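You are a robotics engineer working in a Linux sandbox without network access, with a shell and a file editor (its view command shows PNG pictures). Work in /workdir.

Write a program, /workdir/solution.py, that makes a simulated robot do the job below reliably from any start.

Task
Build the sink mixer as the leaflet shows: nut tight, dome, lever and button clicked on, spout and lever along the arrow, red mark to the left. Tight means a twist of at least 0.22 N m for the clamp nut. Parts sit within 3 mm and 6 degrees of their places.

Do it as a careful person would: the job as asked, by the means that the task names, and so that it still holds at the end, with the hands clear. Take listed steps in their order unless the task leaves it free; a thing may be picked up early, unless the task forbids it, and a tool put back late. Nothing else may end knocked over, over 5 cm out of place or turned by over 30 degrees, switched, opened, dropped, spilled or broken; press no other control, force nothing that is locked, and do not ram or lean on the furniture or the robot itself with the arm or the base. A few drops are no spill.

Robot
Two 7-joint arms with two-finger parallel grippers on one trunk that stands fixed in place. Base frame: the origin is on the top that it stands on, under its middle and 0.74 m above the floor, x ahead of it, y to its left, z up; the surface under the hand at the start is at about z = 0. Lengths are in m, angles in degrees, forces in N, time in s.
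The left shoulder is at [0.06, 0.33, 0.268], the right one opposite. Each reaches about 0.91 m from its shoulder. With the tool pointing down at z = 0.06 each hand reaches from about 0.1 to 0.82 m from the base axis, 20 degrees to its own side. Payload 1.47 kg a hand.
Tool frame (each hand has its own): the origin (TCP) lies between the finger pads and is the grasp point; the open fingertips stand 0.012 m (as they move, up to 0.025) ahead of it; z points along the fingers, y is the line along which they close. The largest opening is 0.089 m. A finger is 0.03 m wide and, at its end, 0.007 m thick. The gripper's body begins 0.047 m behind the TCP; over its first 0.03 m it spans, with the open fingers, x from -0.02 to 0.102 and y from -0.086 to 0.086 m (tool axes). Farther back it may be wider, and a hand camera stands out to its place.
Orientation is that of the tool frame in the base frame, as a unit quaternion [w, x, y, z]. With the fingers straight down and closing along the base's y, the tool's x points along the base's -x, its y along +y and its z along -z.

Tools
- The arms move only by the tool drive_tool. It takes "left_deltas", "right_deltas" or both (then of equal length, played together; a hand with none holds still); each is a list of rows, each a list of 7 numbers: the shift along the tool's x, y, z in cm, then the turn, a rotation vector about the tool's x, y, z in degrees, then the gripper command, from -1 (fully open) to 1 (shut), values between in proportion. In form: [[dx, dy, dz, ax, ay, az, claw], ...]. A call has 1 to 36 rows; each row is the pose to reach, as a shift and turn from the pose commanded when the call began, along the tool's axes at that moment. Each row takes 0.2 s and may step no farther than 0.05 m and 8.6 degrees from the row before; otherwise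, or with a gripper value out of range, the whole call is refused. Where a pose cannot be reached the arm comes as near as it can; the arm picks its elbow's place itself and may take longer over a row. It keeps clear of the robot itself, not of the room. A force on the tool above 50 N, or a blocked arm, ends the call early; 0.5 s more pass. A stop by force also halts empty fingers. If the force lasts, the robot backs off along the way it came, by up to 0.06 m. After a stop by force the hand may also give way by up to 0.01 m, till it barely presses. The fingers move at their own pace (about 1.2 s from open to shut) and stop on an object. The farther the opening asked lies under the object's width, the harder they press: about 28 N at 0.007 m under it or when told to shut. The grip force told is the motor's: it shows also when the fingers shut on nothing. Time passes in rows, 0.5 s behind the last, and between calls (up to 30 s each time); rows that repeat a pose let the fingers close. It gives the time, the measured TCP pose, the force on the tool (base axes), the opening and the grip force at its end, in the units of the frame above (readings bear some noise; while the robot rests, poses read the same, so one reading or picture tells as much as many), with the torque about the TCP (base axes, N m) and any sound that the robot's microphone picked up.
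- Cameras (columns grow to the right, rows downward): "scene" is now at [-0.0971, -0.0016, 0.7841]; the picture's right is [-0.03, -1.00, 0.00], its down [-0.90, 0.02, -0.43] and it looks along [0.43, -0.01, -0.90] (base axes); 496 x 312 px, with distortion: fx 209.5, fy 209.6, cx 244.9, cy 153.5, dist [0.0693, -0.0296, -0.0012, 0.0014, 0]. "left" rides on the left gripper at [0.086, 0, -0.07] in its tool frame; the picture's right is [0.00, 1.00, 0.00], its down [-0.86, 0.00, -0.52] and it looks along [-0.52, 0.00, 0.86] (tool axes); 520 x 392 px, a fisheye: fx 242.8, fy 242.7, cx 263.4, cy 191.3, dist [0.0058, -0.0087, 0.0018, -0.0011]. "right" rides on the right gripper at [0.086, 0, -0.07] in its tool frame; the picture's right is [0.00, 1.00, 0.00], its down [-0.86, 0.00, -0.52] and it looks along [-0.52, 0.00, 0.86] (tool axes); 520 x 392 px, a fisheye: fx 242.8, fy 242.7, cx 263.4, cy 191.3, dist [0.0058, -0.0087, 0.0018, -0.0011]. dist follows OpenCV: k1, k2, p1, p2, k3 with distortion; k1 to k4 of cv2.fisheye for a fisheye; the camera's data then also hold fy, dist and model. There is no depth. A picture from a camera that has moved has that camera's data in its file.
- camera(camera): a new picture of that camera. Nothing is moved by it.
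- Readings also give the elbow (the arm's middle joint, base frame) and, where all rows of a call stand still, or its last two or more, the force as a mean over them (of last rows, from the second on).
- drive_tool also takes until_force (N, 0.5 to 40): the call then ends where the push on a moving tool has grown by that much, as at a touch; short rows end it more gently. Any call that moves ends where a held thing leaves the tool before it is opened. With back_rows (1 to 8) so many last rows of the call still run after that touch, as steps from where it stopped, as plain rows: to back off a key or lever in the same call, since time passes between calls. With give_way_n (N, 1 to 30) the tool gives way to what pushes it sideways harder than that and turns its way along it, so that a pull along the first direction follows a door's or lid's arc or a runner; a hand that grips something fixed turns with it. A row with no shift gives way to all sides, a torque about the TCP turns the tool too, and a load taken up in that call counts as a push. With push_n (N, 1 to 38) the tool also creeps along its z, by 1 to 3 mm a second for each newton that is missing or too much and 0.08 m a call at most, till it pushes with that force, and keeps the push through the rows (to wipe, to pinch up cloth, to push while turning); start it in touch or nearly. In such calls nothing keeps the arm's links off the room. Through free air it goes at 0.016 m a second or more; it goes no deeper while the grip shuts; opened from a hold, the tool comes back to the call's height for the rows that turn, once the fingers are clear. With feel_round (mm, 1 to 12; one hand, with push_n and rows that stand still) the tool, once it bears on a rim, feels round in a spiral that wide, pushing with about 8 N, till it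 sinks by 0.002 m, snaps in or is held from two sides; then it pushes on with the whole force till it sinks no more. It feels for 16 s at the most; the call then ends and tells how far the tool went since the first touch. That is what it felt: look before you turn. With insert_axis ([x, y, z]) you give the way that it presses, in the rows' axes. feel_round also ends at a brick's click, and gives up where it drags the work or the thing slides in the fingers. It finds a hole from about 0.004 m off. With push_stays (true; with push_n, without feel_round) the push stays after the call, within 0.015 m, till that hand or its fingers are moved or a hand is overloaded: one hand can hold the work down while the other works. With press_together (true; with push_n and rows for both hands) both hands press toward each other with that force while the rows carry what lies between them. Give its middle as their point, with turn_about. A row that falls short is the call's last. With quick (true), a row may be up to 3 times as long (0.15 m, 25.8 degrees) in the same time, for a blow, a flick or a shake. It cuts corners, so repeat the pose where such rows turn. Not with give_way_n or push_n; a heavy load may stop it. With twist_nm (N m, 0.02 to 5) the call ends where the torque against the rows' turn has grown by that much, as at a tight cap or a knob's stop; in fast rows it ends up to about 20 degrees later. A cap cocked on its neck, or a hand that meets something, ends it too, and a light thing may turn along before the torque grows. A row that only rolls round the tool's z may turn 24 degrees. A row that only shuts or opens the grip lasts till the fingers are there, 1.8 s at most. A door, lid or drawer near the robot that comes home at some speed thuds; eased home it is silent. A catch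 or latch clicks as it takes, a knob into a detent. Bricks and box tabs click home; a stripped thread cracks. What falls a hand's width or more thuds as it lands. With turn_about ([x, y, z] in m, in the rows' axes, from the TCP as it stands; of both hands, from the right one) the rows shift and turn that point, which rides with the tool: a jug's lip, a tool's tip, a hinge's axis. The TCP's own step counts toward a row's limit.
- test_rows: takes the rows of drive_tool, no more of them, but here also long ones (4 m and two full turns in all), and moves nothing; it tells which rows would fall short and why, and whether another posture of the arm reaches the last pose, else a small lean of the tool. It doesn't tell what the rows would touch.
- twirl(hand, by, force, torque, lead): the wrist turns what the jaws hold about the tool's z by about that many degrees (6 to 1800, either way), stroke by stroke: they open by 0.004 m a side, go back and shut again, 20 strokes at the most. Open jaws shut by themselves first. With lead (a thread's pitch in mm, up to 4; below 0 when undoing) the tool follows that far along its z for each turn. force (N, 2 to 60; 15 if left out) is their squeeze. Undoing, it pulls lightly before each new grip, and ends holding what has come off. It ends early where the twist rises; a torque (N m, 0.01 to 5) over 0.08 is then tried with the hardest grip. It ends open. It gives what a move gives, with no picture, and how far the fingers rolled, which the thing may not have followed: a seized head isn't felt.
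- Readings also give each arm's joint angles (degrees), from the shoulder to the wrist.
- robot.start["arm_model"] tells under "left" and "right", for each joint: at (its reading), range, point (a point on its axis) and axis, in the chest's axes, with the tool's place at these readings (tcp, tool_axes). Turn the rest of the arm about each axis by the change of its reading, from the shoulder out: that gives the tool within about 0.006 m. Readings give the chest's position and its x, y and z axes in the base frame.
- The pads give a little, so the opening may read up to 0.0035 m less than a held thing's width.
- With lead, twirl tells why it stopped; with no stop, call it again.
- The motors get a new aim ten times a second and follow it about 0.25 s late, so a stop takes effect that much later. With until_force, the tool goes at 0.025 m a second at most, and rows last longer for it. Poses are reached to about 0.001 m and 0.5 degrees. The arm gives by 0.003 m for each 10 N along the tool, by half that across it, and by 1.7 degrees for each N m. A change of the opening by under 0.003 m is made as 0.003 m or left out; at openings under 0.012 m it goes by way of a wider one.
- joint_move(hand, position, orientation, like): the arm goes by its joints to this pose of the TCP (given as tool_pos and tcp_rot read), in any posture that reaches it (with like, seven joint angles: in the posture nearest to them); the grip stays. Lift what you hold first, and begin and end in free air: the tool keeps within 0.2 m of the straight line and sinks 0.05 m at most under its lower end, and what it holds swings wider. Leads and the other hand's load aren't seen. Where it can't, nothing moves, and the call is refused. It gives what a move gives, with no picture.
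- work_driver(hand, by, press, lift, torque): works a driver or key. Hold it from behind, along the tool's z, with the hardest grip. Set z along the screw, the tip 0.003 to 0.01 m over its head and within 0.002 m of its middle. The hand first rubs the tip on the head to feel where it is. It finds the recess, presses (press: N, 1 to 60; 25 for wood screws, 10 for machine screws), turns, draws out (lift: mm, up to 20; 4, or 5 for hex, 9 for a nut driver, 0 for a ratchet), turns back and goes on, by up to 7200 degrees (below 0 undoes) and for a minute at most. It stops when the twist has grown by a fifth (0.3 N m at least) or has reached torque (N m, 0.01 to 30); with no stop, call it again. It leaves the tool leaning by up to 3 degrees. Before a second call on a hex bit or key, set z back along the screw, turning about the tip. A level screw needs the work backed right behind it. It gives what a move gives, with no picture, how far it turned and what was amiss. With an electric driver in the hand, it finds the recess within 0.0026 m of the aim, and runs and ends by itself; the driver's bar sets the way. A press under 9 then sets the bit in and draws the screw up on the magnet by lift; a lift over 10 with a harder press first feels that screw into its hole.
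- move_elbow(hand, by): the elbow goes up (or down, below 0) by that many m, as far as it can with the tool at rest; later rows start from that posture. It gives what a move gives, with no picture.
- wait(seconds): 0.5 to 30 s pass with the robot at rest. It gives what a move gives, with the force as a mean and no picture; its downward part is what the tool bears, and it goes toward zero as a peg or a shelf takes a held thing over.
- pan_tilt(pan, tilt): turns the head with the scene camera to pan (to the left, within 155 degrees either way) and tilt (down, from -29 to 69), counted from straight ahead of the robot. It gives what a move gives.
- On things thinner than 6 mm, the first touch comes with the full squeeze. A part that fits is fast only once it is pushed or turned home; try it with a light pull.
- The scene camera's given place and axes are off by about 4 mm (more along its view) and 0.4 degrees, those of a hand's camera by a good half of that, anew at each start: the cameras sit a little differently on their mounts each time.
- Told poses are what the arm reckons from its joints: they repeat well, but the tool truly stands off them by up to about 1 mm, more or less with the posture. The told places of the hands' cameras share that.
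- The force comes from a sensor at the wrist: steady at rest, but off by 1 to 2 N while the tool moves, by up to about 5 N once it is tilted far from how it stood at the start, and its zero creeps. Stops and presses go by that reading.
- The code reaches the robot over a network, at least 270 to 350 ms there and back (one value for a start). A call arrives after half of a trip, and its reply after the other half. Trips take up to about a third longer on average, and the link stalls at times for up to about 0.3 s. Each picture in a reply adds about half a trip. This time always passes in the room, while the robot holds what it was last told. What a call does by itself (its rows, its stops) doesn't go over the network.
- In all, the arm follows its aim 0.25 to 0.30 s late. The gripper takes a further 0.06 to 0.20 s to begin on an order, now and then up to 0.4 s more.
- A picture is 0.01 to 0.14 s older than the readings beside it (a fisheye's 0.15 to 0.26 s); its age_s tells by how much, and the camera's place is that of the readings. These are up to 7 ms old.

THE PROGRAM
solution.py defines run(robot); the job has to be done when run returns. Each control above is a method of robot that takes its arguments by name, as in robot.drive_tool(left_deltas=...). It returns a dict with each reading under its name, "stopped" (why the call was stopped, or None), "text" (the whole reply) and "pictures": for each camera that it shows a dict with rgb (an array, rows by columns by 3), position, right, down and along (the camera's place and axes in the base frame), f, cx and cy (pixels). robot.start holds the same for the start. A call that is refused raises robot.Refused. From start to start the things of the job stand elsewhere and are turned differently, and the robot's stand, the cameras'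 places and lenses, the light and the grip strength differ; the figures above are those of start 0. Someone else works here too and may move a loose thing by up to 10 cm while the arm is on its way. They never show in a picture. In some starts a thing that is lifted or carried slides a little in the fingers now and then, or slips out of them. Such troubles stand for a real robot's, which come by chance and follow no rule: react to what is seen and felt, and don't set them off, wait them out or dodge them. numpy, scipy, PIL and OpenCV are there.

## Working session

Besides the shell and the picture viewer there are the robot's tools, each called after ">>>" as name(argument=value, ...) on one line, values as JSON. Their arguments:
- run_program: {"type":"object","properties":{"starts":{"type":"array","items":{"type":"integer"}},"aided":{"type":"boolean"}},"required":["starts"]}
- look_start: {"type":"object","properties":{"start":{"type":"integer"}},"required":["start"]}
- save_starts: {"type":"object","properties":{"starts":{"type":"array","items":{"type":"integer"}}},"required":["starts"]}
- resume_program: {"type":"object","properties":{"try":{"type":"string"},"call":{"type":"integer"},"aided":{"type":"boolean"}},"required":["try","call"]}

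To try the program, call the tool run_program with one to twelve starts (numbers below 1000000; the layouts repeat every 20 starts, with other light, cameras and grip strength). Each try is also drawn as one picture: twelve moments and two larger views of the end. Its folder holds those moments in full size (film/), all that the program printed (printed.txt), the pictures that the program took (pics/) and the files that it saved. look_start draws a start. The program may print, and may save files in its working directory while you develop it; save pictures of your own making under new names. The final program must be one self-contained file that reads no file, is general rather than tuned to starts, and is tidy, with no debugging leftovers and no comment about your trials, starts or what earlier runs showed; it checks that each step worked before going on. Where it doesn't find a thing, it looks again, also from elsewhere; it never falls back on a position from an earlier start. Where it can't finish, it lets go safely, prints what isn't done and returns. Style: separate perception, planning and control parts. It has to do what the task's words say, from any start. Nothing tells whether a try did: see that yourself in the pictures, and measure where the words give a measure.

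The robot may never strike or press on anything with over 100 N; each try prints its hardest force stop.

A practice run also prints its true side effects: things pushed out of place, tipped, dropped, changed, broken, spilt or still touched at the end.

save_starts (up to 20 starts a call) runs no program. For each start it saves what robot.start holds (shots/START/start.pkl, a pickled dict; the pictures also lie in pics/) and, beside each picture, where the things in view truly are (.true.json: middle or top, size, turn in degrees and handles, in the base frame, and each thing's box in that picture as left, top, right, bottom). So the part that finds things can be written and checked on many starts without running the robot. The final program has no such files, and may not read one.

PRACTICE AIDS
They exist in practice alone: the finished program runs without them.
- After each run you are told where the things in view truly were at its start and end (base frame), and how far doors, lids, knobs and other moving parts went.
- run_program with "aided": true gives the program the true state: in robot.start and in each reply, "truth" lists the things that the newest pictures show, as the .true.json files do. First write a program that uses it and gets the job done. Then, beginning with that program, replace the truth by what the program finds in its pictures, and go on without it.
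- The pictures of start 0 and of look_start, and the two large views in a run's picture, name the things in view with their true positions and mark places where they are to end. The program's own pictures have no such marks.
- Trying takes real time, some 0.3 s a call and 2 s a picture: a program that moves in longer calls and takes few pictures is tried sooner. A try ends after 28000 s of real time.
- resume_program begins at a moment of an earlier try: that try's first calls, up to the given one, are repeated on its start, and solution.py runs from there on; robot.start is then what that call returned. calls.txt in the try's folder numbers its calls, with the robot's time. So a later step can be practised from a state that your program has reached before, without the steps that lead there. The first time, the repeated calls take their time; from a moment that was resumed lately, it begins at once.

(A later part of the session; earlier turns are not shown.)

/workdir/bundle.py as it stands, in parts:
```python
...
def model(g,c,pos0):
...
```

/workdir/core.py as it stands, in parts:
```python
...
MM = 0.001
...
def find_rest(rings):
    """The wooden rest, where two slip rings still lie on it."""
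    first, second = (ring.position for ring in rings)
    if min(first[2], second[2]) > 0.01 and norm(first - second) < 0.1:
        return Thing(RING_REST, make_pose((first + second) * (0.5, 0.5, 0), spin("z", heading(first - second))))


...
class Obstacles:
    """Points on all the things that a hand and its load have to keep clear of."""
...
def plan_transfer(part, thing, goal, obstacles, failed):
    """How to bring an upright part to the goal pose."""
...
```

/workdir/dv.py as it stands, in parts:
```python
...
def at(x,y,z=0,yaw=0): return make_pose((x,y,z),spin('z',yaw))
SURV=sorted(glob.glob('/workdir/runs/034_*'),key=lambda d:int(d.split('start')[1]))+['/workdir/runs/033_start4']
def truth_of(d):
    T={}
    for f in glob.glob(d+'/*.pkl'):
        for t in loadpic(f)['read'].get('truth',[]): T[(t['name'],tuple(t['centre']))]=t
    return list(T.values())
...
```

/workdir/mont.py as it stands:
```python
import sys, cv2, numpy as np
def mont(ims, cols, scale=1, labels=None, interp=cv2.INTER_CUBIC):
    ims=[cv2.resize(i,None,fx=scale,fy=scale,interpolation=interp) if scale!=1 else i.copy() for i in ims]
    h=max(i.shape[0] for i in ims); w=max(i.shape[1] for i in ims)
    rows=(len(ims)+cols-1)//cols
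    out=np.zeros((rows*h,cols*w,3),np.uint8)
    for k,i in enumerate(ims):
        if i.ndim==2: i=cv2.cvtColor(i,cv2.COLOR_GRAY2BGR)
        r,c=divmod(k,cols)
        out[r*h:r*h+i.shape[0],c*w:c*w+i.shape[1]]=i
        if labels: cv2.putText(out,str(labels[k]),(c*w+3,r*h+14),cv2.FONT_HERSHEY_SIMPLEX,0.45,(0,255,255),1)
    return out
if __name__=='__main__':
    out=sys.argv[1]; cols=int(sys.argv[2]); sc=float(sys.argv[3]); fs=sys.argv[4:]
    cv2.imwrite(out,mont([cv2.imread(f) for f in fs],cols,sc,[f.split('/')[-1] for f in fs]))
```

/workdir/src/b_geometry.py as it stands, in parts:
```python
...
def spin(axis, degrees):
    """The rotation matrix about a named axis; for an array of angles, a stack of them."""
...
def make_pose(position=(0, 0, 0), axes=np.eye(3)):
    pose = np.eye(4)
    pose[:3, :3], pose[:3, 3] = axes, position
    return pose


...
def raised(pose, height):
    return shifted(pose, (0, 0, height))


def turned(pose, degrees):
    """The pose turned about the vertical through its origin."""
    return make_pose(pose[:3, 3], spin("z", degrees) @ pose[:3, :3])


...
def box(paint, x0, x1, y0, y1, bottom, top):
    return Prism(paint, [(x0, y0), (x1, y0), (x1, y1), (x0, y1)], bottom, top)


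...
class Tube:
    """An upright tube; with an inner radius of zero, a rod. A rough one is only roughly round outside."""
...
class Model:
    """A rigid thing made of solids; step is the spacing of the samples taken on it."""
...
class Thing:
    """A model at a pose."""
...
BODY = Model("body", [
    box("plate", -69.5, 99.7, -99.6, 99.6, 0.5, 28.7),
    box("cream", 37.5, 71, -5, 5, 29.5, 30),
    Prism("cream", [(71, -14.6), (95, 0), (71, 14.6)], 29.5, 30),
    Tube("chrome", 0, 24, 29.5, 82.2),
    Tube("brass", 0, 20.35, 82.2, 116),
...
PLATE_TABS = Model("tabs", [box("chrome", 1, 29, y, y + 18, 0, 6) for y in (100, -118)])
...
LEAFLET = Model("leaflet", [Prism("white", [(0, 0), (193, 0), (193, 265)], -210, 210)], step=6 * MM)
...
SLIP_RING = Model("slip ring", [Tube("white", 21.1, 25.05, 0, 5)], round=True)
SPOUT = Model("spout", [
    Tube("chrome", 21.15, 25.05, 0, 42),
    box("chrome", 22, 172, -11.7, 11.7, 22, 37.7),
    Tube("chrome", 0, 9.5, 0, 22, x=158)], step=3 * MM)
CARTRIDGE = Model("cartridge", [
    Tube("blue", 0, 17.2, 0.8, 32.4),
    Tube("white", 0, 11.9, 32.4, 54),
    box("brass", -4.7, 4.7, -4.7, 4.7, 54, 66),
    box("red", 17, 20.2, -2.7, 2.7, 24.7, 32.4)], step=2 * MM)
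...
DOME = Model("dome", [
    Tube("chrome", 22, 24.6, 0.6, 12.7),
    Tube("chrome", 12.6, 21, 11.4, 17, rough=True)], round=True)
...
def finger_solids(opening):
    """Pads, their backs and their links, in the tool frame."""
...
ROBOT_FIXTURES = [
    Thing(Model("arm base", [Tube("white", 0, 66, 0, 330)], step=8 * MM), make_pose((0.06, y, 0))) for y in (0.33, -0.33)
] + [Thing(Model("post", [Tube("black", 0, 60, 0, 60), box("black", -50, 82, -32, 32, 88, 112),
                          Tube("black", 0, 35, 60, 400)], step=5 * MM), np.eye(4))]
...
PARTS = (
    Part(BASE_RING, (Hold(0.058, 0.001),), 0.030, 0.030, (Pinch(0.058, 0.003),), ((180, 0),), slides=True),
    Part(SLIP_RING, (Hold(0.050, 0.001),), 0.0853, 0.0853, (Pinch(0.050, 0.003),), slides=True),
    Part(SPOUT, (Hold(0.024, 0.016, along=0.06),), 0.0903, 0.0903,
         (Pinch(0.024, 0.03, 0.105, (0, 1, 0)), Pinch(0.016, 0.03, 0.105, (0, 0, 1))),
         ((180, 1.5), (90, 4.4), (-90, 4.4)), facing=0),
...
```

```bash
cd /workdir && cat src/e_control.py
```

```text
# ======================================================================================
# Control
# ======================================================================================

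GIVE = 0.13 * MM        # how far the arm gives sideways for each newton


class Arm:
    """One arm with its gripper, camera, wrist sensor and the microphone."""

    def __init__(self, robot, hand):
        self.robot, self.hand, self.reading = robot, hand, dict(robot.start)
        self.camera = Camera(invert(self.pose) @ camera_pose(robot.start["pictures"][hand]))
        self.aim, self.claw = self.pose, -1.0       # what the arm and its fingers were last told
        self.load = None                            # the held thing, with its pose in the tool frame
        self.load_width = 0.0
        self.clicked = False

    def read(self, name):
        return np.array(self.reading[f"{self.hand}_{name}"], float)

    @property
    def pose(self):
        return make_pose(self.read("tool_pos"), Rotation.from_quat(np.roll(self.read("tcp_rot"), -1)).as_matrix())

    @property
    def opening(self):
        return float(self.read("width"))

    @property
    def carried(self):
        return Thing(self.load.model, self.pose @ self.load.pose)

    def call(self, control, aim=None, **arguments):
        """Calls a control that moves the arm to aim, if that is known; returns why it stopped early, if it did."""
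        try:
            reply = getattr(self.robot, control)(**arguments)
        except self.robot.Refused as refusal:
            LOG("   refused", control, refusal)
            raise Refusal(f"the {self.hand} arm refused a move: {refusal}") from None
        self.reading.update(reply)
        self.aim = self.pose if aim is None or reply["stopped"] else aim
        self.clicked |= any("snap" in row or "click" in row for row in reply["text"].split("\n") if "heard" in row)
        LOG("  ", self.hand[0], control[:5], self.reading["clock"], self.read("tool_pos") * 1000, "e", (self.pose - self.aim)[:3, 3] * 1000, "w", self.opening, "F", self.read("wrist_force"), {k: v for k, v in arguments.items() if k[-6:] != "deltas" and k not in ("hand", "position", "orientation", "like", "insert_axis")} or "", [r[:130] for r in reply["text"].split("\n") if r and "joints allow" not in r and not r.startswith(("left_", "right_", "clock", "chest", "head "))] or "")
        if self.load and (self.opening < self.load_width - 0.005 or "left the tool" in (reply["stopped"] or "")):
            lost, self.load = self.carried, None
            raise Lost(f"the {lost.model.name} slipped out of the fingers", lost.position)
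        return reply["stopped"]

    def look(self):
        reply = self.robot.camera(camera=self.hand)
        reply["pictures"][self.hand]["truth"] = reply.get("truth")  # dev
        return View(reply["pictures"][self.hand], self.camera, self.read("tool_pos"), self.opening)

    def deltas(self, poses):
        rows = [[*(offset(self.aim, pose) * (0.1, 0.1, 0.1, 1, 1, 1)).tolist(), self.claw] for pose in poses]
        return {f"{self.hand}_deltas": rows}

    def rows(self, poses, **options):
        return self.call("drive_tool", None if "push_n" in options else poses[-1], **self.deltas(poses), **options)

    def reaches(self, path):
        """Whether the robot finds that the arm could follow the path."""
        text = self.robot.test_rows(**self.deltas(path))["text"]
        LOG("   test", text[:200])
        return "fall short" not in text

    def drive(self, path, step, **options):
        """Follows the path in rows of at most this step; returns why it stopped early, if it did."""
        poses = [self.aim]
        for pose in path:
            start, change = poses[-1], offset(poses[-1], pose)
            count = int(max(norm(change[:3]) * MM / step, norm(change[3:]) / 7.5)) + 1
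            poses += [start @ nudge(change * (index + 1) / count) for index in range(count)]
        for first in range(1, len(poses), 22):
            batch = poses[first:first + 22]
            if stopped := self.rows(batch + batch[-1:], **options):
                return stopped
            miss = offset(self.pose, batch[-1])
            if norm(miss[:3]) > 5 or norm(miss[3:]) > 1.5:
                self.aim = self.pose
                return "it fell short"

    def move(self, *path, step=0.035):
        if stopped := self.drive(path, step):
            raise Trouble(f"the {self.hand} arm was stopped: {stopped}")

    def align(self, pose):
        """Comes down on to a pose; the arm would leave a small step sideways undone."""
        self.move(raised(pose, 0.005), pose, step=0.02)

    def creep(self, pose, step=0.003, force=5):
        """Moves slowly to the pose or to a touch; tells whether it got there, or very nearly."""
        self.drive([pose], step, until_force=force)
        return norm(self.pose[:3, 3] - pose[:3, 3]) < 2.5 * MM

    def rise(self, height):
        """Goes straight up; fingers that come off something may end a move early."""
        for _ in range(3):
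            if self.aim[2, 3] > height - MM or not self.drive([raised(self.aim, height - self.aim[2, 3])], 0.025):
                return
        raise Trouble(f"the {self.hand} arm could not rise")

    def swing(self, pose):
        """Goes to a pose through free air, joint by joint."""
        joints = posture(self.hand, pose)
        if joints is None:
            raise Trouble(f"a pose is beyond the {self.hand} arm's reach")
        self.take_posture(joints)

    def take_posture(self, joints, splits=3):
        """Goes to a posture, in halves where the whole way is refused."""
        pose, now = tool_pose(self.hand, joints), self.read("joint angles")
        turn = np.roll(Rotation.from_matrix(pose[:3, :3]).as_quat(), 1)
        try:
            if stopped := self.call("joint_move", pose, hand=self.hand, position=pose[:3, 3].tolist(),
                                    orientation=turn.tolist(), like=joints.tolist()):
                raise Trouble(f"the {self.hand} arm was stopped: {stopped}")
        except Refusal:
            if not splits:
                raise
            self.take_posture((now + joints) / 2, splits - 1)
            self.take_posture(joints, splits - 1)

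    def ascend(self):
        """Goes up to the travelling height."""
        if self.pose[2, 3] < TRAVEL_HEIGHT - 0.01:
            self.rise(0.1)
            self.move(stage_over(self.hand, self.aim))

    def travel(self, pose, opening=None):
        """Takes the hand to a pose by way of the travelling height, where it sets the opening if one is given."""
        self.ascend()
        if opening:
            self.open(opening)
        self.swing(stage_over(self.hand, pose))
        if norm(self.pose[:3, 3] - pose[:3, 3]) > 0.005:
            self.move(pose)

    def open(self, opening):
        self.load = None
        claw = float(np.clip(1 - 2 * opening / WIDEST, -1, 1))
        if claw != self.claw:
            self.claw = claw
            self.rows([self.aim])

    def grasp(self, thing, transfer):
        """Shuts the fingers on the thing, which they centre between them."""
        self.open(0)
        if abs(self.opening - transfer.width) > 0.004:
            self.open(transfer.opening)
            raise Trouble(f"the fingers did not shut on the {thing.model.name}")
        pose = invert(self.pose) @ thing.pose
        pose[1, 3] -= (pose @ transfer.grip)[1, 3]
        self.load, self.load_width = Thing(thing.model, pose), self.opening

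    def release(self):
        self.open(self.load_width + 0.012)

    def downward(self):
        return (-self.pose[2, :3]).tolist()

    def feel(self):
        """Feels round with the held part, which bears on a rim, till it sinks in; tells whether it did."""
        height = self.pose[2, 3]
        self.rows([self.aim] * 4, push_n=8, feel_round=3, insert_axis=self.downward())
        return self.pose[2, 3] < height - 2 * MM

    def wriggle(self, degrees):
        """Turns the held part about its axis under a light push."""
        about = make_pose(self.carried.position)
        turns = [about @ make_pose(axes=spin("z", angle)) @ invert(about) @ self.aim
                 for angle in np.linspace(0, degrees, abs(degrees) + 1)]
        self.rows(turns + turns[-1:] * 3, push_n=5, insert_axis=self.downward())

    def press(self, limit):
        """Pushes straight down from a touch, a little harder each time, till it clicks or the force is at the limit."""
        start, free, push = self.aim, self.read("wrist_force"), np.zeros(3)
        while not self.clicked and push[2] < limit and self.aim[2, 3] > start[2, 3] - 0.03:
            step = np.r_[push[:2] * GIVE, -np.clip((limit - push[2]) / 6, 1.1, 2.2) * MM]
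            if self.rows([shifted(self.aim, step)] * 2):
                break
            push = self.read("wrist_force") - free
        self.drive([start], 0.004)

    def twirl(self, degrees, torque):
        """Turns what stands between the fingers clockwise; tells whether the twist rose to the torque."""
        stopped = self.call("twirl", hand=self.hand, by=degrees, force=20, torque=torque, lead=np.copysign(2, degrees))
        self.claw = float(1 - 2 * self.opening / WIDEST)
        return "torque" in (stopped or "")
```

```bash
cd /workdir && cat src/f_job.py
```

```text
# ======================================================================================
# The job
# ======================================================================================

NUT_TORQUE = 0.33       # N m; the nut is tight from 0.22 on
PRESS_LIMIT = 47        # N
ATTEMPTS = 10           # for each part
SURVEY = ((0.44, 0.27, 0), (0.34, 0.30, 90), (0.33, 0.22, 180), (0.30, 0.08, -90))  # x, y and heading, for the left
SPOUT_PART = next(part for part in PARTS if part.model is SPOUT)


class Job:
    """The steps that build the mixer."""

    def __init__(self, robot):
        self.arms = {hand: Arm(robot, hand) for hand in HANDS}
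        self.arm = self.arms["left"]    # the one at work
        self.scene = Scene()
        self.axis = None                # the column's place as the arm at work last saw it
        self.failed = []                # grasps that did not work: the hand and its pose
        self.done = []
        self.first_views = []           # the table as it was laid out
        self.searches = self.surveys = 0    # how often the present part was looked for, and how often on the table

    def use(self, hand):
        """Puts one arm to work, with the other out of its way."""
        self.park(self.arms[OTHER[hand]])
        self.arm = self.arms[hand]
        return self.arm

    def park(self, arm):
        side = -MIRROR[arm.hand]
        pose = make_pose((0.3, side * 0.5, TRAVEL_HEIGHT + 0.04), pointing_down(side * 150))
        if norm(arm.pose[:3, 3] - pose[:3, 3]) > 0.02:
            arm.travel(pose)

    # Looking

    def survey(self, count):
        """Pictures of the whole table; the count of earlier surveys sets the places that they are taken from."""
        views, (shift, swing) = [], ((0, 0), (0.04, 35), (-0.02, -35))[count % 3]
        for hand in HANDS:
            arm, side = self.use(hand), -MIRROR[hand]
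            for x, y, yaw in SURVEY:
                place = x + shift, side * (y + shift), TRAVEL_HEIGHT
                poses = [make_pose(place, pointing_down(side * (yaw + swing + more))) for more in (0, 20)]
                arm.travel(next(pose for pose in poses if posture(hand, pose) is not None), WIDEST)
                views.append(arm.look())
        return views

    def look_round(self, hand, place):
        """Pictures from up to four sides, with the hand at this place."""
        arm, (first, *poses) = self.use(hand), round_trip(hand, place)[::2]
        arm.travel(first, WIDEST)
        views = [arm.look()]
        while poses and not arm.drive([poses.pop(0)], 0.035):
            views.append(arm.look())
        return views

    def study(self):
        """Finds the body, measures both cameras against it, and finds what else is on the table."""
        scene, views = self.scene, []
        for count in range(3):
            views += self.survey(count)
            if body := find_body(views):
                break
        else:
            raise Trouble("the mixer's body was not found")
        for hand in HANDS[::-1]:
            for height in (0.21, 0.19, 0.24):
                views += self.look_round(hand, body.position + (0, 0, height))
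                if measured := calibrate([view for view in views if view.camera is self.arm.camera], body):
                    break
            else:
                raise Trouble(f"the {hand} camera could not measure the mixer's body")
            scene.bodies[hand] = measured
            LOG("body", hand, scene.bodies[hand].position * 1000, heading(scene.bodies[hand].pose[:, 0]), self.arm.camera.error)
        leaflet = find_leaflet(views, body)
        scene.fixtures += [Thing(PLATE_TABS, scene.bodies["left"].pose)] + ([leaflet] if leaflet else [])
        SAVE("study", views=views, bodies=list(scene.bodies.values()), leaflet=leaflet)
        scene.take_stock(views)
        self.first_views = views[:2 * len(SURVEY)]

    def search_table(self, part):
        """Looks all over the table for a part, then from close by at what could be it."""
        scene, views = self.scene, self.survey(self.surveys)
        scene.track(views)
        if self.surveys % 3 == 0:
            for view, earlier in zip(views, self.first_views):
                view.stress_changes(earlier)
        self.surveys += 1
        suspects = scene.suspects(part, views)
        SAVE("search " + part.model.name, views=views, thing=(suspects or [None])[0], others=scene.others(part))
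        for suspect in suspects:
            hand, place = vantage(suspect.middle, Obstacles([suspect, *scene.others(part)]))
            if hand and scene.confirm(part, suspect, self.look_round(hand, place), hand):
                return
        raise Trouble(f"the {part.model.name} was not found")

    def search(self, part):
        """Looks for a missing part on the table and, if it was lost over the mixer, by turns on that."""
        scene, hand = self.scene, self.arm.hand
        self.axis, self.searches = scene.bodies[hand].position[:2], self.searches + 1
        if self.searches % 2 and part in scene.last_seen and norm(scene.last_seen[part][:2] - self.axis) < 0.06:
            scene.mount(part, part.seat)
            self.use(hand).travel(round_trip(hand, np.r_[self.axis, TRAVEL_HEIGHT])[2 + self.searches % 3])
        else:
            self.search_table(part)

    # Picking up and putting down

    def plan(self, part):
        """How to take a loose part; the spout is swung aside if it is in the way."""
        scene, thing = self.scene, self.scene.loose[part]

        def attempt():
            obstacles = Obstacles(scene.others(part))
            if tilt(thing.pose) > 45:
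                return plan_righting(part, thing, obstacles, self.failed)
            goal = raised(scene.bodies["left"].pose, max(part.seat, 0.13) if part.slides else part.seat)
            return plan_transfer(part, thing, goal, obstacles, self.failed)

        transfer = attempt()
        if SPOUT_PART in scene.built and part is not SPOUT_PART and (not transfer or transfer.cost > 14):
            aside = -np.copysign(50, apply(invert(scene.bodies["left"].pose), thing.position)[1])
            pose = scene.built[SPOUT_PART]
            scene.mount(SPOUT_PART, SPOUT_PART.home, aside)
            freer, scene.built[SPOUT_PART] = attempt(), pose
            if freer and (not transfer or freer.cost < transfer.cost - 4):
                self.swivel(aside)
                transfer = freer
        transfer = transfer or plan_shift(part, thing, Obstacles(scene.others(part)), self.failed)
        if not transfer:
            self.failed.clear()
            scene.forget(part)
            raise Trouble(f"there is no room to grasp the {part.model.name}")
        LOG("plan", part.model.name, transfer.hand, "yaw", round(heading(-(thing.pose @ transfer.grip)[:, 0])), "lean", round(np.degrees(np.arcsin(-(thing.pose @ transfer.grip)[2, 0]))), "turn", transfer.turn and round(transfer.turn), "relay" if transfer.relay else "", "cost", round(transfer.cost, 1))
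        return transfer

    def approach(self, part, transfer):
        """Brings the open fingers to just above the part; tells whether it is still where it was."""
        arm, scene = self.use(transfer.hand), self.scene
        arm.travel(raised(scene.loose[part].pose @ transfer.grip, LOOK_HEIGHT), transfer.opening)
        if not scene.follow(part, arm.look(), arm.hand):
            return False
        if not arm.reaches(transfer.path):
            raise Trouble(f"the {arm.hand} arm cannot take the {part.model.name} that way")
        thing = scene.loose[part]
        grasp = thing.pose @ transfer.grip
        tips = Thing(hand_model(transfer.opening), grasp).points[:, 2].min()
        arm.move(raised(grasp, thing.points[:, 2].max() - tips + 0.012))
        return scene.follow(part, arm.look(), arm.hand)

    def pick(self, part):
        """Grasps a loose part; returns the plan for it."""
        for _ in range(5):
            transfer = self.plan(part)
            self.failed.append((transfer.hand, self.scene.loose[part].pose @ transfer.grip))
            if self.approach(part, transfer):
                break
            self.failed.pop()
        else:
            raise Trouble(f"the {part.model.name} did not stay in its place")
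        thing = self.scene.loose[part]
        if not self.arm.creep(thing.pose @ transfer.grip, step=0.005):
            raise Trouble(f"the fingers met something on their way to the {part.model.name}")
        self.arm.grasp(thing, transfer)
        self.failed.pop()
        del self.scene.loose[part]
        return transfer

    def carry(self, part, end, turn):
        """Carries the held part till the tool is at the end pose, turning by about so much on the way."""
        arm = self.arm
        turn += float(wrap(heading(end[:, 1]) - heading(arm.aim[:, 1]) - turn))
        obstacles = Obstacles(self.scene.others(part))
        arm.move(*route(arm.aim, end, turn, hand_model(arm.load_width), arm.load, obstacles), step=0.025)

    def let_go(self, part, end):
        """Lowers the held part from just above the tool's end pose till it touches, and leaves it there."""
        arm = self.arm
        arm.creep(raised(end, -0.012), step=0.002, force=3)
        self.scene.loose[part] = Thing(part.model, end @ arm.load.pose)
        arm.release()
        arm.rise(arm.aim[2, 3] + LOOK_HEIGHT)

    def set_down(self, part):
        """Puts the held part on a free place on the table."""
        arm, obstacles = self.arm, Obstacles(self.scene.others(part))
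        end, turn = free_spot(part, arm.hand, arm.aim, arm.load, arm.load_width + 0.012, obstacles)
        self.carry(part, raised(end, 0.02), turn)
        self.let_go(part, end)

    def hand_over(self, part, transfer):
        """Gives a fallen part to the other hand; if that fails, it is put back."""
        giver, taker, relay, grasp = self.arm, self.arms[transfer.relay.hand], transfer.relay, self.arm.aim
        giver.ascend()
        giver.swing(transfer.meeting @ transfer.grip)
        try:
            taker.open(relay.opening)
            taker.swing(backed(giver.carried.pose @ relay.grip, STANDOFF))
            self.see_load(part, [Thing(Model("fingers", finger_solids(giver.opening)), giver.pose)], taker.look())
            taker.move(backed(giver.carried.pose @ relay.grip, STANDOFF))
            taker.move(backed(giver.carried.pose @ relay.grip, 0.04))
            SAVE("meet " + part.model.name, view=taker.look(), thing=giver.carried)
            if not taker.creep(giver.carried.pose @ relay.grip):
                raise Trouble(f"the hands met when passing the {part.model.name}")
            taker.grasp(giver.carried, relay)
        except Trouble:
            taker.drive([backed(taker.aim, STANDOFF)], 0.02)
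            self.park(taker)
            if giver.load:
                giver.travel(raised(grasp, 0.02))
                self.let_go(part, grasp)
            self.failed.append((giver.hand, grasp))
            raise
        self.arm = taker
        giver.release()
        giver.move(backed(giver.aim, STANDOFF))
        self.park(giver)
        side = -MIRROR[taker.hand]
        taker.swing(make_pose((0.4, side * 0.2, TRAVEL_HEIGHT), pointing_down(side * 150)))

    # Work on the mixer

    def see_load(self, part, others, *more_views):
        """Measures how the part sits in the fingers; returns that hand's view."""
        view = self.arm.look()
        expected = Thing(part.model, view.tool @ self.arm.load.pose)
        held = measure_held([view, *more_views], expected, others)
        SAVE("held " + part.model.name, view=view, more=more_views, expected=expected, thing=held, others=others)
        if not held:
            raise Trouble(f"the {part.model.name} does not show in the hand")
        self.arm.load = Thing(part.model, invert(view.tool) @ held.pose)
        return view

    def see_axis(self, view, others):
        body, *parts = self.scene.mixer(self.arm.hand)
        body = measure_body(view, body, [*parts, *others])
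        self.axis = apply(body.pose, np.array([0, 0, self.scene.top()]))[:2]

    def tool_for(self, part, height):
        """The tool's pose that holds the part upright on the mixer's axis, turned as it has to go in."""
        arm = self.arm
        yaw = heading((arm.carried.pose if part.model.round else self.scene.bodies[arm.hand].pose)[:, 0])
        return make_pose(np.r_[self.axis, height], spin("z", yaw)) @ invert(arm.load.pose)

    def fetch(self, part):
        """Brings a part over the mixer, upright."""
        for _ in range(4):
            transfer = self.pick(part)
            if transfer.turn is not None:
                break
            if transfer.relay:
                self.hand_over(part, transfer)
            self.set_down(part)
        else:
            raise Trouble(f"there is no way to bring the {part.model.name} to the mixer")
        place = self.scene.bodies[transfer.hand].position + (0, 0, self.scene.top() + HOVER)
        upright = spin("z", heading(self.arm.carried.pose[:, 0]) + transfer.turn)
        self.carry(part, make_pose(place, upright) @ invert(self.arm.load.pose), transfer.turn)

    def aim(self, part):
        """Measures the held part and the column in one picture, and brings the two into line."""
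        for gap in (0.012, 0.004):
            self.see_axis(self.see_load(part, self.scene.mixer(self.arm.hand)), [self.arm.carried])
            LOG("axis", (self.axis - self.scene.bodies[self.arm.hand].position[:2]) * 1000, "held off", (self.arm.carried.position[:2] - self.axis) * 1000)
            self.arm.align(self.tool_for(part, self.scene.top() + gap))

    def insert(self, part):
        """Lowers the held part on to its seat, or as far as the hand can follow it, and lets go."""
        def stuck():
            LOG("inserted", part.model.name, "short", round((arm.carried.position[2] - depth) * 1000, 1), "M", arm.read("moment"))
            return arm.carried.position[2] > depth + 0.0025

        arm, obstacles = self.arm, Obstacles(self.scene.mixer(self.arm.hand))
        for attempt in range(4):
            self.aim(part)
            arm.clicked = False
            depth, hand = part.seat, hand_model(arm.load_width + 0.012)
            while part.slides and depth < 0.135 and obstacles.gap(Thing(hand, self.tool_for(part, depth))) < 0.004:
                depth += 0.002
            arm.creep(self.tool_for(part, depth - 0.001), step=0.002, force=8)
            for _ in range(2 if attempt or not part.slides else 0):
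                if stuck() and not arm.feel():
                    break
            for degrees in (6, -12) if attempt and not part.model.round else ():
                if stuck():
                    arm.wriggle(degrees)
            if not stuck():
                PROBE(self, arm, part)  # dev
                self.scene.mount(part, part.seat)
                arm.release()
                return
            SAVE("stuck " + part.model.name, view=arm.look(), thing=arm.carried, others=self.scene.mixer(arm.hand))
            arm.move(raised(arm.aim, self.scene.top() + HOVER - arm.carried.position[2]), step=0.005)
        raise Trouble(f"the {part.model.name} did not go on")

    def over_axis(self, height, turn=0):
        """The pose of the upright hand on the mixer's axis, turned by so much from how it is now."""
        return make_pose(np.r_[self.axis, height], pointing_down(heading(-self.arm.aim[:, 0]) + turn))

    def inspect(self, part):
        """Measures a part on the mixer from two sides; returns its pose in the body's frame."""
        arm, scene, views = self.arm, self.scene, []
        arm.rise(scene.top() + 0.04)
        arm.open(WIDEST)
        poses = [self.over_axis(scene.top() + 0.04, turn) for turn in (0, 50, -50)]
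        for pose in poses[0], min(poses[1:], key=lambda pose: strain(arm.hand, [poses[0], pose])):
            arm.move(pose)
            views.append(arm.look())
        mixer = scene.mixer(arm.hand, part)
        expected = Thing(part.model, mixer[0].pose @ scene.built[part])
        thing = measure_seated(views, expected, mixer, max(0.01, scene.top(part) - part.home))
        SAVE("check " + part.model.name, views=views, expected=expected, thing=thing, others=mixer)
        if not thing:
            del scene.built[part]
            raise Lost(f"the {part.model.name} does not show on the mixer", expected.position)
        return invert(mixer[0].pose) @ thing.pose

    def take_back(self, part, pose, why):
        """Counts a part on the mixer as loose again, so that it is built in anew."""
        del self.scene.built[part]
        self.scene.loose[part] = Thing(part.model, self.scene.bodies[self.arm.hand].pose @ pose)
        raise Trouble(f"the {part.model.name} {why}")

    def screw(self, height, degrees, torque):
        """Turns the nut, which stands at this height, by up to so much; tells whether its twist rose to the torque."""
        pose = self.over_axis(height + 0.003 + fingertip(0.062))
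        self.arm.open(0.062)
        self.arm.align(raised(pose, 0.025))
        calls = abs(degrees) // 360
        return self.arm.creep(pose, step=0.005) and any(self.arm.twirl(degrees / calls, torque) for _ in range(calls))

    def press(self, part):
        """Presses a part down with the fingertips, unless it has clicked already."""
        pose = self.over_axis(part.seat + part.model.points[:, 2].max() + fingertip(part.press))
        for _ in range(2):
            if not self.arm.clicked:
                self.arm.open(part.press)
                self.arm.align(raised(pose, 0.008))
                self.arm.creep(raised(pose, -0.006), step=0.002)
                self.arm.press(PRESS_LIMIT)
        return self.arm.clicked

    def fasten(self, part):
        """Sees that the part sits right, and screws it tight or clicks it on."""
        pose = self.inspect(part)
        if pose[2, 3] > part.seat + (0.015 if part.model is BASE_RING else 0.0035) or tilt(pose) > 7:
            self.take_back(part, pose, "does not sit right")
        if part.model is BUTTON and abs(heading(pose[:, 0])) > 3.5:
            self.take_back(part, pose, "is turned")
        if part.model is NUT and not self.screw(pose[2, 3], 2160, NUT_TORQUE):
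            self.take_back(part, self.inspect(part), "did not come tight")
        if part.press is not None and not self.press(part):
            self.take_back(part, self.inspect(part), "did not click")
        self.scene.mount(part, part.home)
        if part.home != part.seat:
            pose = self.inspect(part)
        if part.model is NUT and pose[2, 3] > part.home + 0.003:
            self.screw(pose[2, 3], -720, 3 * NUT_TORQUE)
            self.arm.open(0.062)
            self.take_back(part, self.inspect(part), "jammed before it was home")

    def swivel(self, yaw):
        """Swings the spout to this heading from the arrow."""
        scene = self.scene
        turn = yaw - heading(scene.built[SPOUT_PART][:, 0])
        spout = Thing(SPOUT, scene.bodies["left"].pose @ scene.built[SPOUT_PART])
        transfer = plan_swivel(SPOUT_PART, spout, turn, Obstacles(scene.others(SPOUT_PART)), ())
        if not transfer:
            raise Trouble("there is no room to swing the spout")
        arm = self.use(transfer.hand)
        arm.travel(raised(transfer.path[0], 0.05), transfer.opening)
        if not arm.creep(transfer.path[0], step=0.005):
            raise Trouble("the fingers met something on their way to the spout")
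        arm.open(0.028)
        arm.move(*transfer.path)
        scene.mount(SPOUT_PART, SPOUT_PART.home, yaw)
        arm.open(transfer.opening)
        arm.rise(scene.top() + 0.04)

    def straighten(self):
        """Sees that the spout lies along the arrow, and swings it there if it doesn't."""
        scene = self.scene
        for _ in range(4):
            views = self.look_round(self.arm.hand, scene.bodies["left"].position + (0, 0, scene.top() + 0.06))
            body, *parts = scene.mixer(self.arm.hand, SPOUT_PART)
            spout = measure_swing(views, Thing(SPOUT, body.pose @ scene.built[SPOUT_PART]), [body, *parts])
            SAVE("swing spout", views=views, thing=spout, others=[body, *parts])
            scene.built[SPOUT_PART] = invert(body.pose) @ spout.pose
            LOG("spout heading", heading(scene.built[SPOUT_PART][:, 0]))
            if abs(heading(scene.built[SPOUT_PART][:, 0])) < 2.5:
                return
            self.swivel(0)
        raise Trouble("the spout does not lie along the arrow")

    def build_in(self, part):
        """One step of the leaflet, taken up anew whenever something goes wrong."""
        scene, self.failed, self.searches, self.surveys = self.scene, [], 0, 0
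        for arm in self.arms.values():
            arm.clicked = False
        for attempt in range(ATTEMPTS):
            try:
                if self.arm.load:
                    self.set_down(part)
                elif attempt % 4 == 3 and part in scene.loose:
                    scene.forget(part)
                if part not in scene.loose and part not in scene.built:
                    self.search(part)
                if part in scene.loose:
                    self.fetch(part)
                    self.insert(part)
                self.fasten(part)
                self.done.append(part)
                return
            except Trouble as trouble:
                print(f"Trying again, as {trouble}.")
                LOG("TROUBLE", trouble)
                if isinstance(trouble, Lost):
                    scene.last_seen[part] = trouble.place
        if self.arm.load:
            self.set_down(part)
        raise Trouble(f"the {part.model.name} could not be built in")

    def build(self):
        self.study()
        for part in PARTS:
            self.build_in(part)
        self.straighten()

    def withdraw(self):
        """Takes both hands clear of the work."""
        for arm in self.arms.values():
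            with suppress(Trouble):
                if arm.load:
                    arm.creep(raised(arm.aim, -arm.aim[2, 3]), force=3)
                    arm.release()
                self.park(arm)


def run(robot):
    job = Job(robot)
    try:
        job.build()
        print("The mixer is built.")
    except Trouble as trouble:
        left = [part.model.name for part in PARTS if part not in job.done] or ["spout along the arrow"]
        print(f"Stopped, as {trouble}. Not done: {', '.join(left)}.")
    job.withdraw()
```

```bash
cd /workdir && sed -n 290,360p src/c_perception.py; cat dv.py; ls runs | awk -F_ '{print $1}' | uniq | tail -20; ls old
```

```text
def stencil(model, rest):
    """Marks for a lying model: its paints where it shows from above, and their lack just beside it."""
    points, normals, paints = model.skin
    points, footprint = apply(rest, points), apply(rest, model.points)[:, :2]
    shown = (normals @ rest[2, :3] > 0.5) & ~Thing(model, rest).hides(points, np.array([0, 0, 99.0]))
    random = np.random.default_rng(0)
    inner = random.permutation(np.flatnonzero(shown))[:120]
    points, paints = points[inner], np.array([PAINTS.index(paint) for paint in paints[inner]])
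    beside = random.uniform(footprint.min(0) - 0.015, footprint.max(0) + 0.015, (4000, 2))
    gap = cdist(beside, footprint).min(1) - model.step
    beside = beside[(gap > 2 * MM) & (gap < 7 * MM)][:len(points)]
    heights = points[cdist(beside, points[:, :2]).argmin(1), 2]
    return (np.r_[points, np.c_[beside, heights]], np.r_[paints, paints[:len(beside)]],
            np.r_[np.full(len(points), 1 / len(points)), np.full(len(beside), -1 / len(beside))])


def nearest_views(views, thing, others, count=4):
    points = thing.points[::10]
    return sorted(views, key=lambda view: -view.sees(points, others).mean() / norm(view.eye - thing.position))[:count]


def settle(views, thing, others):
    """A roughly known thing that lies on something level, measured closely."""
    views, level = nearest_views(views, thing, others), make_pose(thing.position)
    thing = best_edges(views, thing, (around(9, 1.5), around(9, 1.5), [0], [0], [0], [0]), others, level)
    thing = turn_marks(views, thing, others)
    thing = fit_edges(views, thing, (3, 3, 0, 0, 0, 4 if thing.has_heading else 0), others, make_pose(thing.position))
    return read_button(views, thing, others)


def tumble(views, thing, others):
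    """A roughly known thing that may lean on something, tried in all six ways till it fits the pictures."""
    views, random = nearest_views(views, thing, others), np.random.default_rng(0)
    points, _, paints = thing.model.skin
    middle, paints = make_pose(points.mean(0)), np.array([PAINTS.index(paint) for paint in paints])
    radii = np.sqrt(points.var(0).sum() - points.var(0))
    scatter = np.diag(np.r_[6, 6, 6, np.degrees(7 * MM / radii).clip(0, 25)] ** 2)
    for _ in range(10):
        changes = random.multivariate_normal(np.zeros(6), scatter, 200)
        poses = thing.pose @ middle @ np.array([nudge(change) for change in changes]) @ invert(middle)
        score = -((apply(poses, points[::10])[..., 2].min(1) / (5 * MM)).clip(None, 0) ** 2) * 0.3
        for view in views:
            edges = random.permutation(view.edges(thing, others))[:100]
            some = random.permutation(len(points))[:200]
            some = some[view.sees(apply(thing.pose, points[some]), (thing, *others))]
            if len(edges) and len(some):
                shown = lookup(view.paints, view.project(apply(poses, points[some]))) / 255
                score += shown[:, np.arange(len(some)), paints[some]].mean(1)
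                score += clarity(view.contrast(*view.trace(poses, edges))).mean(1)
        best = changes[np.argsort(-score)[:20]]
        thing = Thing(thing.model, thing.pose @ middle @ nudge(best.mean(0)) @ invert(middle))
        scatter = 0.3 * scatter + 0.7 * best.T @ best / len(best)
    return fit_edges(views, turn_marks(views, thing, others), (3, 3, 3, 5, 5, 0 if thing.model.round else 5), others)


def paint_share(views, thing, others):
    """The share of the thing's visible surface that has its own paint in the pictures."""
    points, _, paints = thing.model.skin
    points, own = apply(thing.pose, points), (np.arange(len(points)), [PAINTS.index(paint) for paint in paints])
    shown = np.concatenate([lookup(view.paints, view.project(points))[own][view.sees(points, (thing, *others))]
                            for view in views])
    return shown.mean() / 255 if len(shown) else 0.0


def find_body(views):
    overview = Overview(views, np.array([-0.05, -0.55]), (0.85, 0.55), 6 * MM)
    score, body = overview.search(BODY, np.eye(4), count=1)[0]
    body = fit_edges(views, body, (10, 10, 0, 0, 0, 5), reaches=(20, 14, 10, 8, 5))
    return body if score > 0.5 else None

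"dev helpers"
import json,glob,os,pickle
from core import *
from mont import mont
np.set_printoptions(precision=2,suppress=True,linewidth=170)
MOUNT=make_pose([0.086,0,-0.07],Rotation.from_matrix(np.array([[0,1,0],[-0.8557,0,-0.5175],[-0.5175,0,0.8557]]).T).as_matrix())
def loadpic(f):
    if f.endswith('.pkl'): return pickle.load(open(f,'rb'))
    c=json.load(open(f[:-4]+'.json')); c['rgb']=cv2.imread(f)[:,:,::-1].copy(); return c
def canvas(v,centre=None,half=90,scale=4,g=1.0):
    im=np.clip(v.colour[...,::-1]*170*g,0,255).astype(np.uint8)
    if centre is None: o=np.zeros(2); size=(im.shape[1]*scale,im.shape[0]*scale)
    else: o=v.project(np.array(centre,float))-half; size=(2*half*scale,)*2
    A=np.array([[scale,0,-o[0]*scale],[0,scale,-o[1]*scale]],float)
    return cv2.warpAffine(im,A,tuple(int(s) for s in size),flags=cv2.INTER_CUBIC),lambda p:(p-o)*scale
def dots(im,P,col,r=1):
    for p in P:
        if np.all(np.abs(p)<1e4): cv2.circle(im,(int(p[0]*16),int(p[1]*16)),int(r*16),col,-1,cv2.LINE_AA,4)
def overlay(v,things,centre=None,half=90,scale=4,fingers=False,g=1.0,others=()):
    im,f=canvas(v,centre,half,scale,g)
    for t in things:
        e=v.edges(t,[o for o in list(things)+list(others) if o is not t])
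        if len(e): dots(im,f(v.trace(t.pose,e)[0]),(0,255,0))
    if fingers:
        t=Thing(Model('f',v.fingers.model.solids,1.5*MM),v.tool); e=v.edges(t,[]); dots(im,f(v.trace(t.pose,e)[0]),(255,0,255))
    return im
def at(x,y,z=0,yaw=0): return make_pose((x,y,z),spin('z',yaw))
SURV=sorted(glob.glob('/workdir/runs/034_*'),key=lambda d:int(d.split('start')[1]))+['/workdir/runs/033_start4']
def truth_of(d):
    T={}
    for f in glob.glob(d+'/*.pkl'):
        for t in loadpic(f)['read'].get('truth',[]): T[(t['name'],tuple(t['centre']))]=t
    return list(T.values())
NAMES={'base ring':BASE_RING,'slip ring':SLIP_RING,'swivel spout':SPOUT,'tap cartridge':CARTRIDGE,'clamp nut':NUT,'dome cover':DOME,'tap lever':LEVER,'index button':BUTTON}
def true_thing(t):
    m=NAMES.get(t['name'])
    if m is None: return None
    yaw=t['yaw']-90; d={'swivel spout':73.5,'tap lever':41.5,'tap cartridge':1.5}.get(t['name'],0)*MM
    c=np.array(t['centre'][:2])-d*spin('z',yaw)[:2,0]
    return Thing(m,at(*c,t['foot_top_z'][0],yaw))
def views_of(d,cams=None):
    cams=cams or {h:Camera(MOUNT) for h in HANDS}
    out={}
    for h in HANDS:
        out[h]=[]
        for k in range(8):
            p=loadpic(f'{d}/{h}{k}.pkl'); out[h].append(View(p,cams[h],(camera_pose(p)@invert(MOUNT))[:3,3],0.0887))
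    return out
def calibrated(d):
    cams={h:Camera(MOUNT) for h in HANDS}; V=views_of(d,cams); B={}
    ov=Overview(V['left'][:4],np.array([0,-0.45]),(0.75,0.45),0.006)
    body=ov.search(BODY,np.eye(4),count=1)[0][1]
    for h in HANDS:
        b=fit_edges(V[h][3:],body,(10,10,0,0,0,5),reaches=(20,14,10,8,5))
        B[h]=fit_edges(V[h][3:],b,(10,10,0,0,0,5),camera=cams[h],reaches=(6,5,4,3,2,1.5,1.5))
    return V,B,cams
MODELS={m.name:m for m in [BODY,PLATE_TABS,RING_REST,LEAFLET,LEAFLET_FOOT,BASE_RING,SLIP_RING,SPOUT,CARTRIDGE,NUT,DOME,LEVER,BUTTON]+[t.model for t in ROBOT_FIXTURES]}
def unplain(x):
    if isinstance(x,tuple) and x and x[0]=='thing': return Thing(MODELS[x[1]],x[2])
    if isinstance(x,tuple) and x and x[0]=='view': return View(x[1],Camera(x[2],x[3]),x[5] if len(x)>5 else (camera_pose(x[1])@invert(x[2]))[:3,3],x[4])
    if isinstance(x,list): return [unplain(i) for i in x]
    return x
def load(f):
    f=sorted(glob.glob(f))[0]
    return {k:unplain(v) for k,v in pickle.load(open(f,'rb')).items()}
033
034
035
036
037
038
039
040
041
042
043
044
045
046
047
048
049
050
051
052
sol032.py
src_042
```

```bash
cd /workdir && cat > t21.py <<'E'
from dv import *
import time,core,sys
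from functools import cache
BOD={5:(360,0),13:(310,50),7:(360,-100),6:(310,-50),3:(310,-50)}
def hm(r,z):
    @cache
    def f(opening):
        return Model("hand", finger_solids(opening) + [
        box("white", -21, 21, -50, 50, -78, -46.5), Tube("white", 0, r, -300, z),
        box("black", 20, 103, -18, 18, -97, -54)], step=10 * MM)
    return f
for d in SURV:
    n=int(d.split('start')[1])%20
    if n not in (5,13,7): continue
    TT=truth_of(d); T=[t for t in map(true_thing,TT) if t]
    body=Thing(BODY,at(BOD[n][0]/1000,BOD[n][1]/1000,0,180))
    t=[t for t in TT if t['name']=='mixer leaflet'][0]; a=at(*t['centre'][:2],0,t['yaw']+90)
    leaf=Thing(LEAFLET,a@make_pose((-0.0965,0,0),spin('x',90)))
    fixed=[body,Thing(PLATE_TABS,body.pose),leaf,find_rest([t for t in T if t.model is SLIP_RING]),*ROBOT_FIXTURES]
    for part in PARTS:
        th=[t for t in T if t.model is part.model][0]; T.remove(th)
        if (n,part.model) in ((5,DOME),(13,CARTRIDGE),(7,CARTRIDGE)):
          print(n,part.model.name,th.position*1000,body.position*1000)
          for r in (40,52):
            core.hand_model=hm(r,-78)
            for sw in (0,50,-50):
                fx=[Thing(SPOUT,turned(f.pose,sw)) if f.model is SPOUT else f for f in fixed]
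                ob=Obstacles(T+fx); goal=raised(body.pose,max(part.seat,0.13) if part.slides else part.seat)
                p=plan_transfer(part,th,goal,ob,())
                print('   r',r,'swivel',sw,p and (p.hand,round(p.cost,1)),flush=True)
        fixed.append(Thing(part.model,raised(body.pose,part.home)))
E
python3 t21.py; grep -n "Tube(\"white\", 0" old/src_042/b_geometry.py
```

```text
5 dome [229. -36.   0.] [360.   0.   0.]
   r 40 swivel 0 None
   r 40 swivel 50 ('right', np.float64(5.4))
   r 40 swivel -50 ('right', np.float64(3.0))
   r 52 swivel 0 None
   r 52 swivel 50 ('right', np.float64(5.4))
   r 52 swivel -50 ('right', np.float64(3.0))
7 cartridge [ 179.88 -107.21    0.  ] [ 360. -100.    0.]
   r 40 swivel 0 ('right', np.float64(31.5))
   r 40 swivel 50 ('right', np.float64(4.9))
   r 40 swivel -50 ('right', np.float64(4.9))
   r 52 swivel 0 ('right', np.float64(31.5))
   r 52 swivel 50 ('right', np.float64(4.9))
   r 52 swivel -50 ('right', np.float64(4.9))
13 cartridge [128.7   28.75   0.  ] [310.  50.   0.]
   r 40 swivel 0 None
   r 40 swivel 50 ('left', np.float64(4.8))
   r 40 swivel -50 ('left', np.float64(4.8))
   r 52 swivel 0 None
   r 52 swivel 50 ('left', np.float64(4.8))
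   r 52 swivel -50 ('left', np.float64(4.8))
272:    Tube("white", 0, 12.2, 33, 54),
310:        Tube("white", 0, 50, -300, -150), box("black", 20, 103, -18, 18, -97, -54)], step=10 * MM)
314:    Thing(Model("arm base", [Tube("white", 0, 66, 0, 330)], step=8 * MM), make_pose((0.06, y, 0))) for y in (0.33, -0.33)
```

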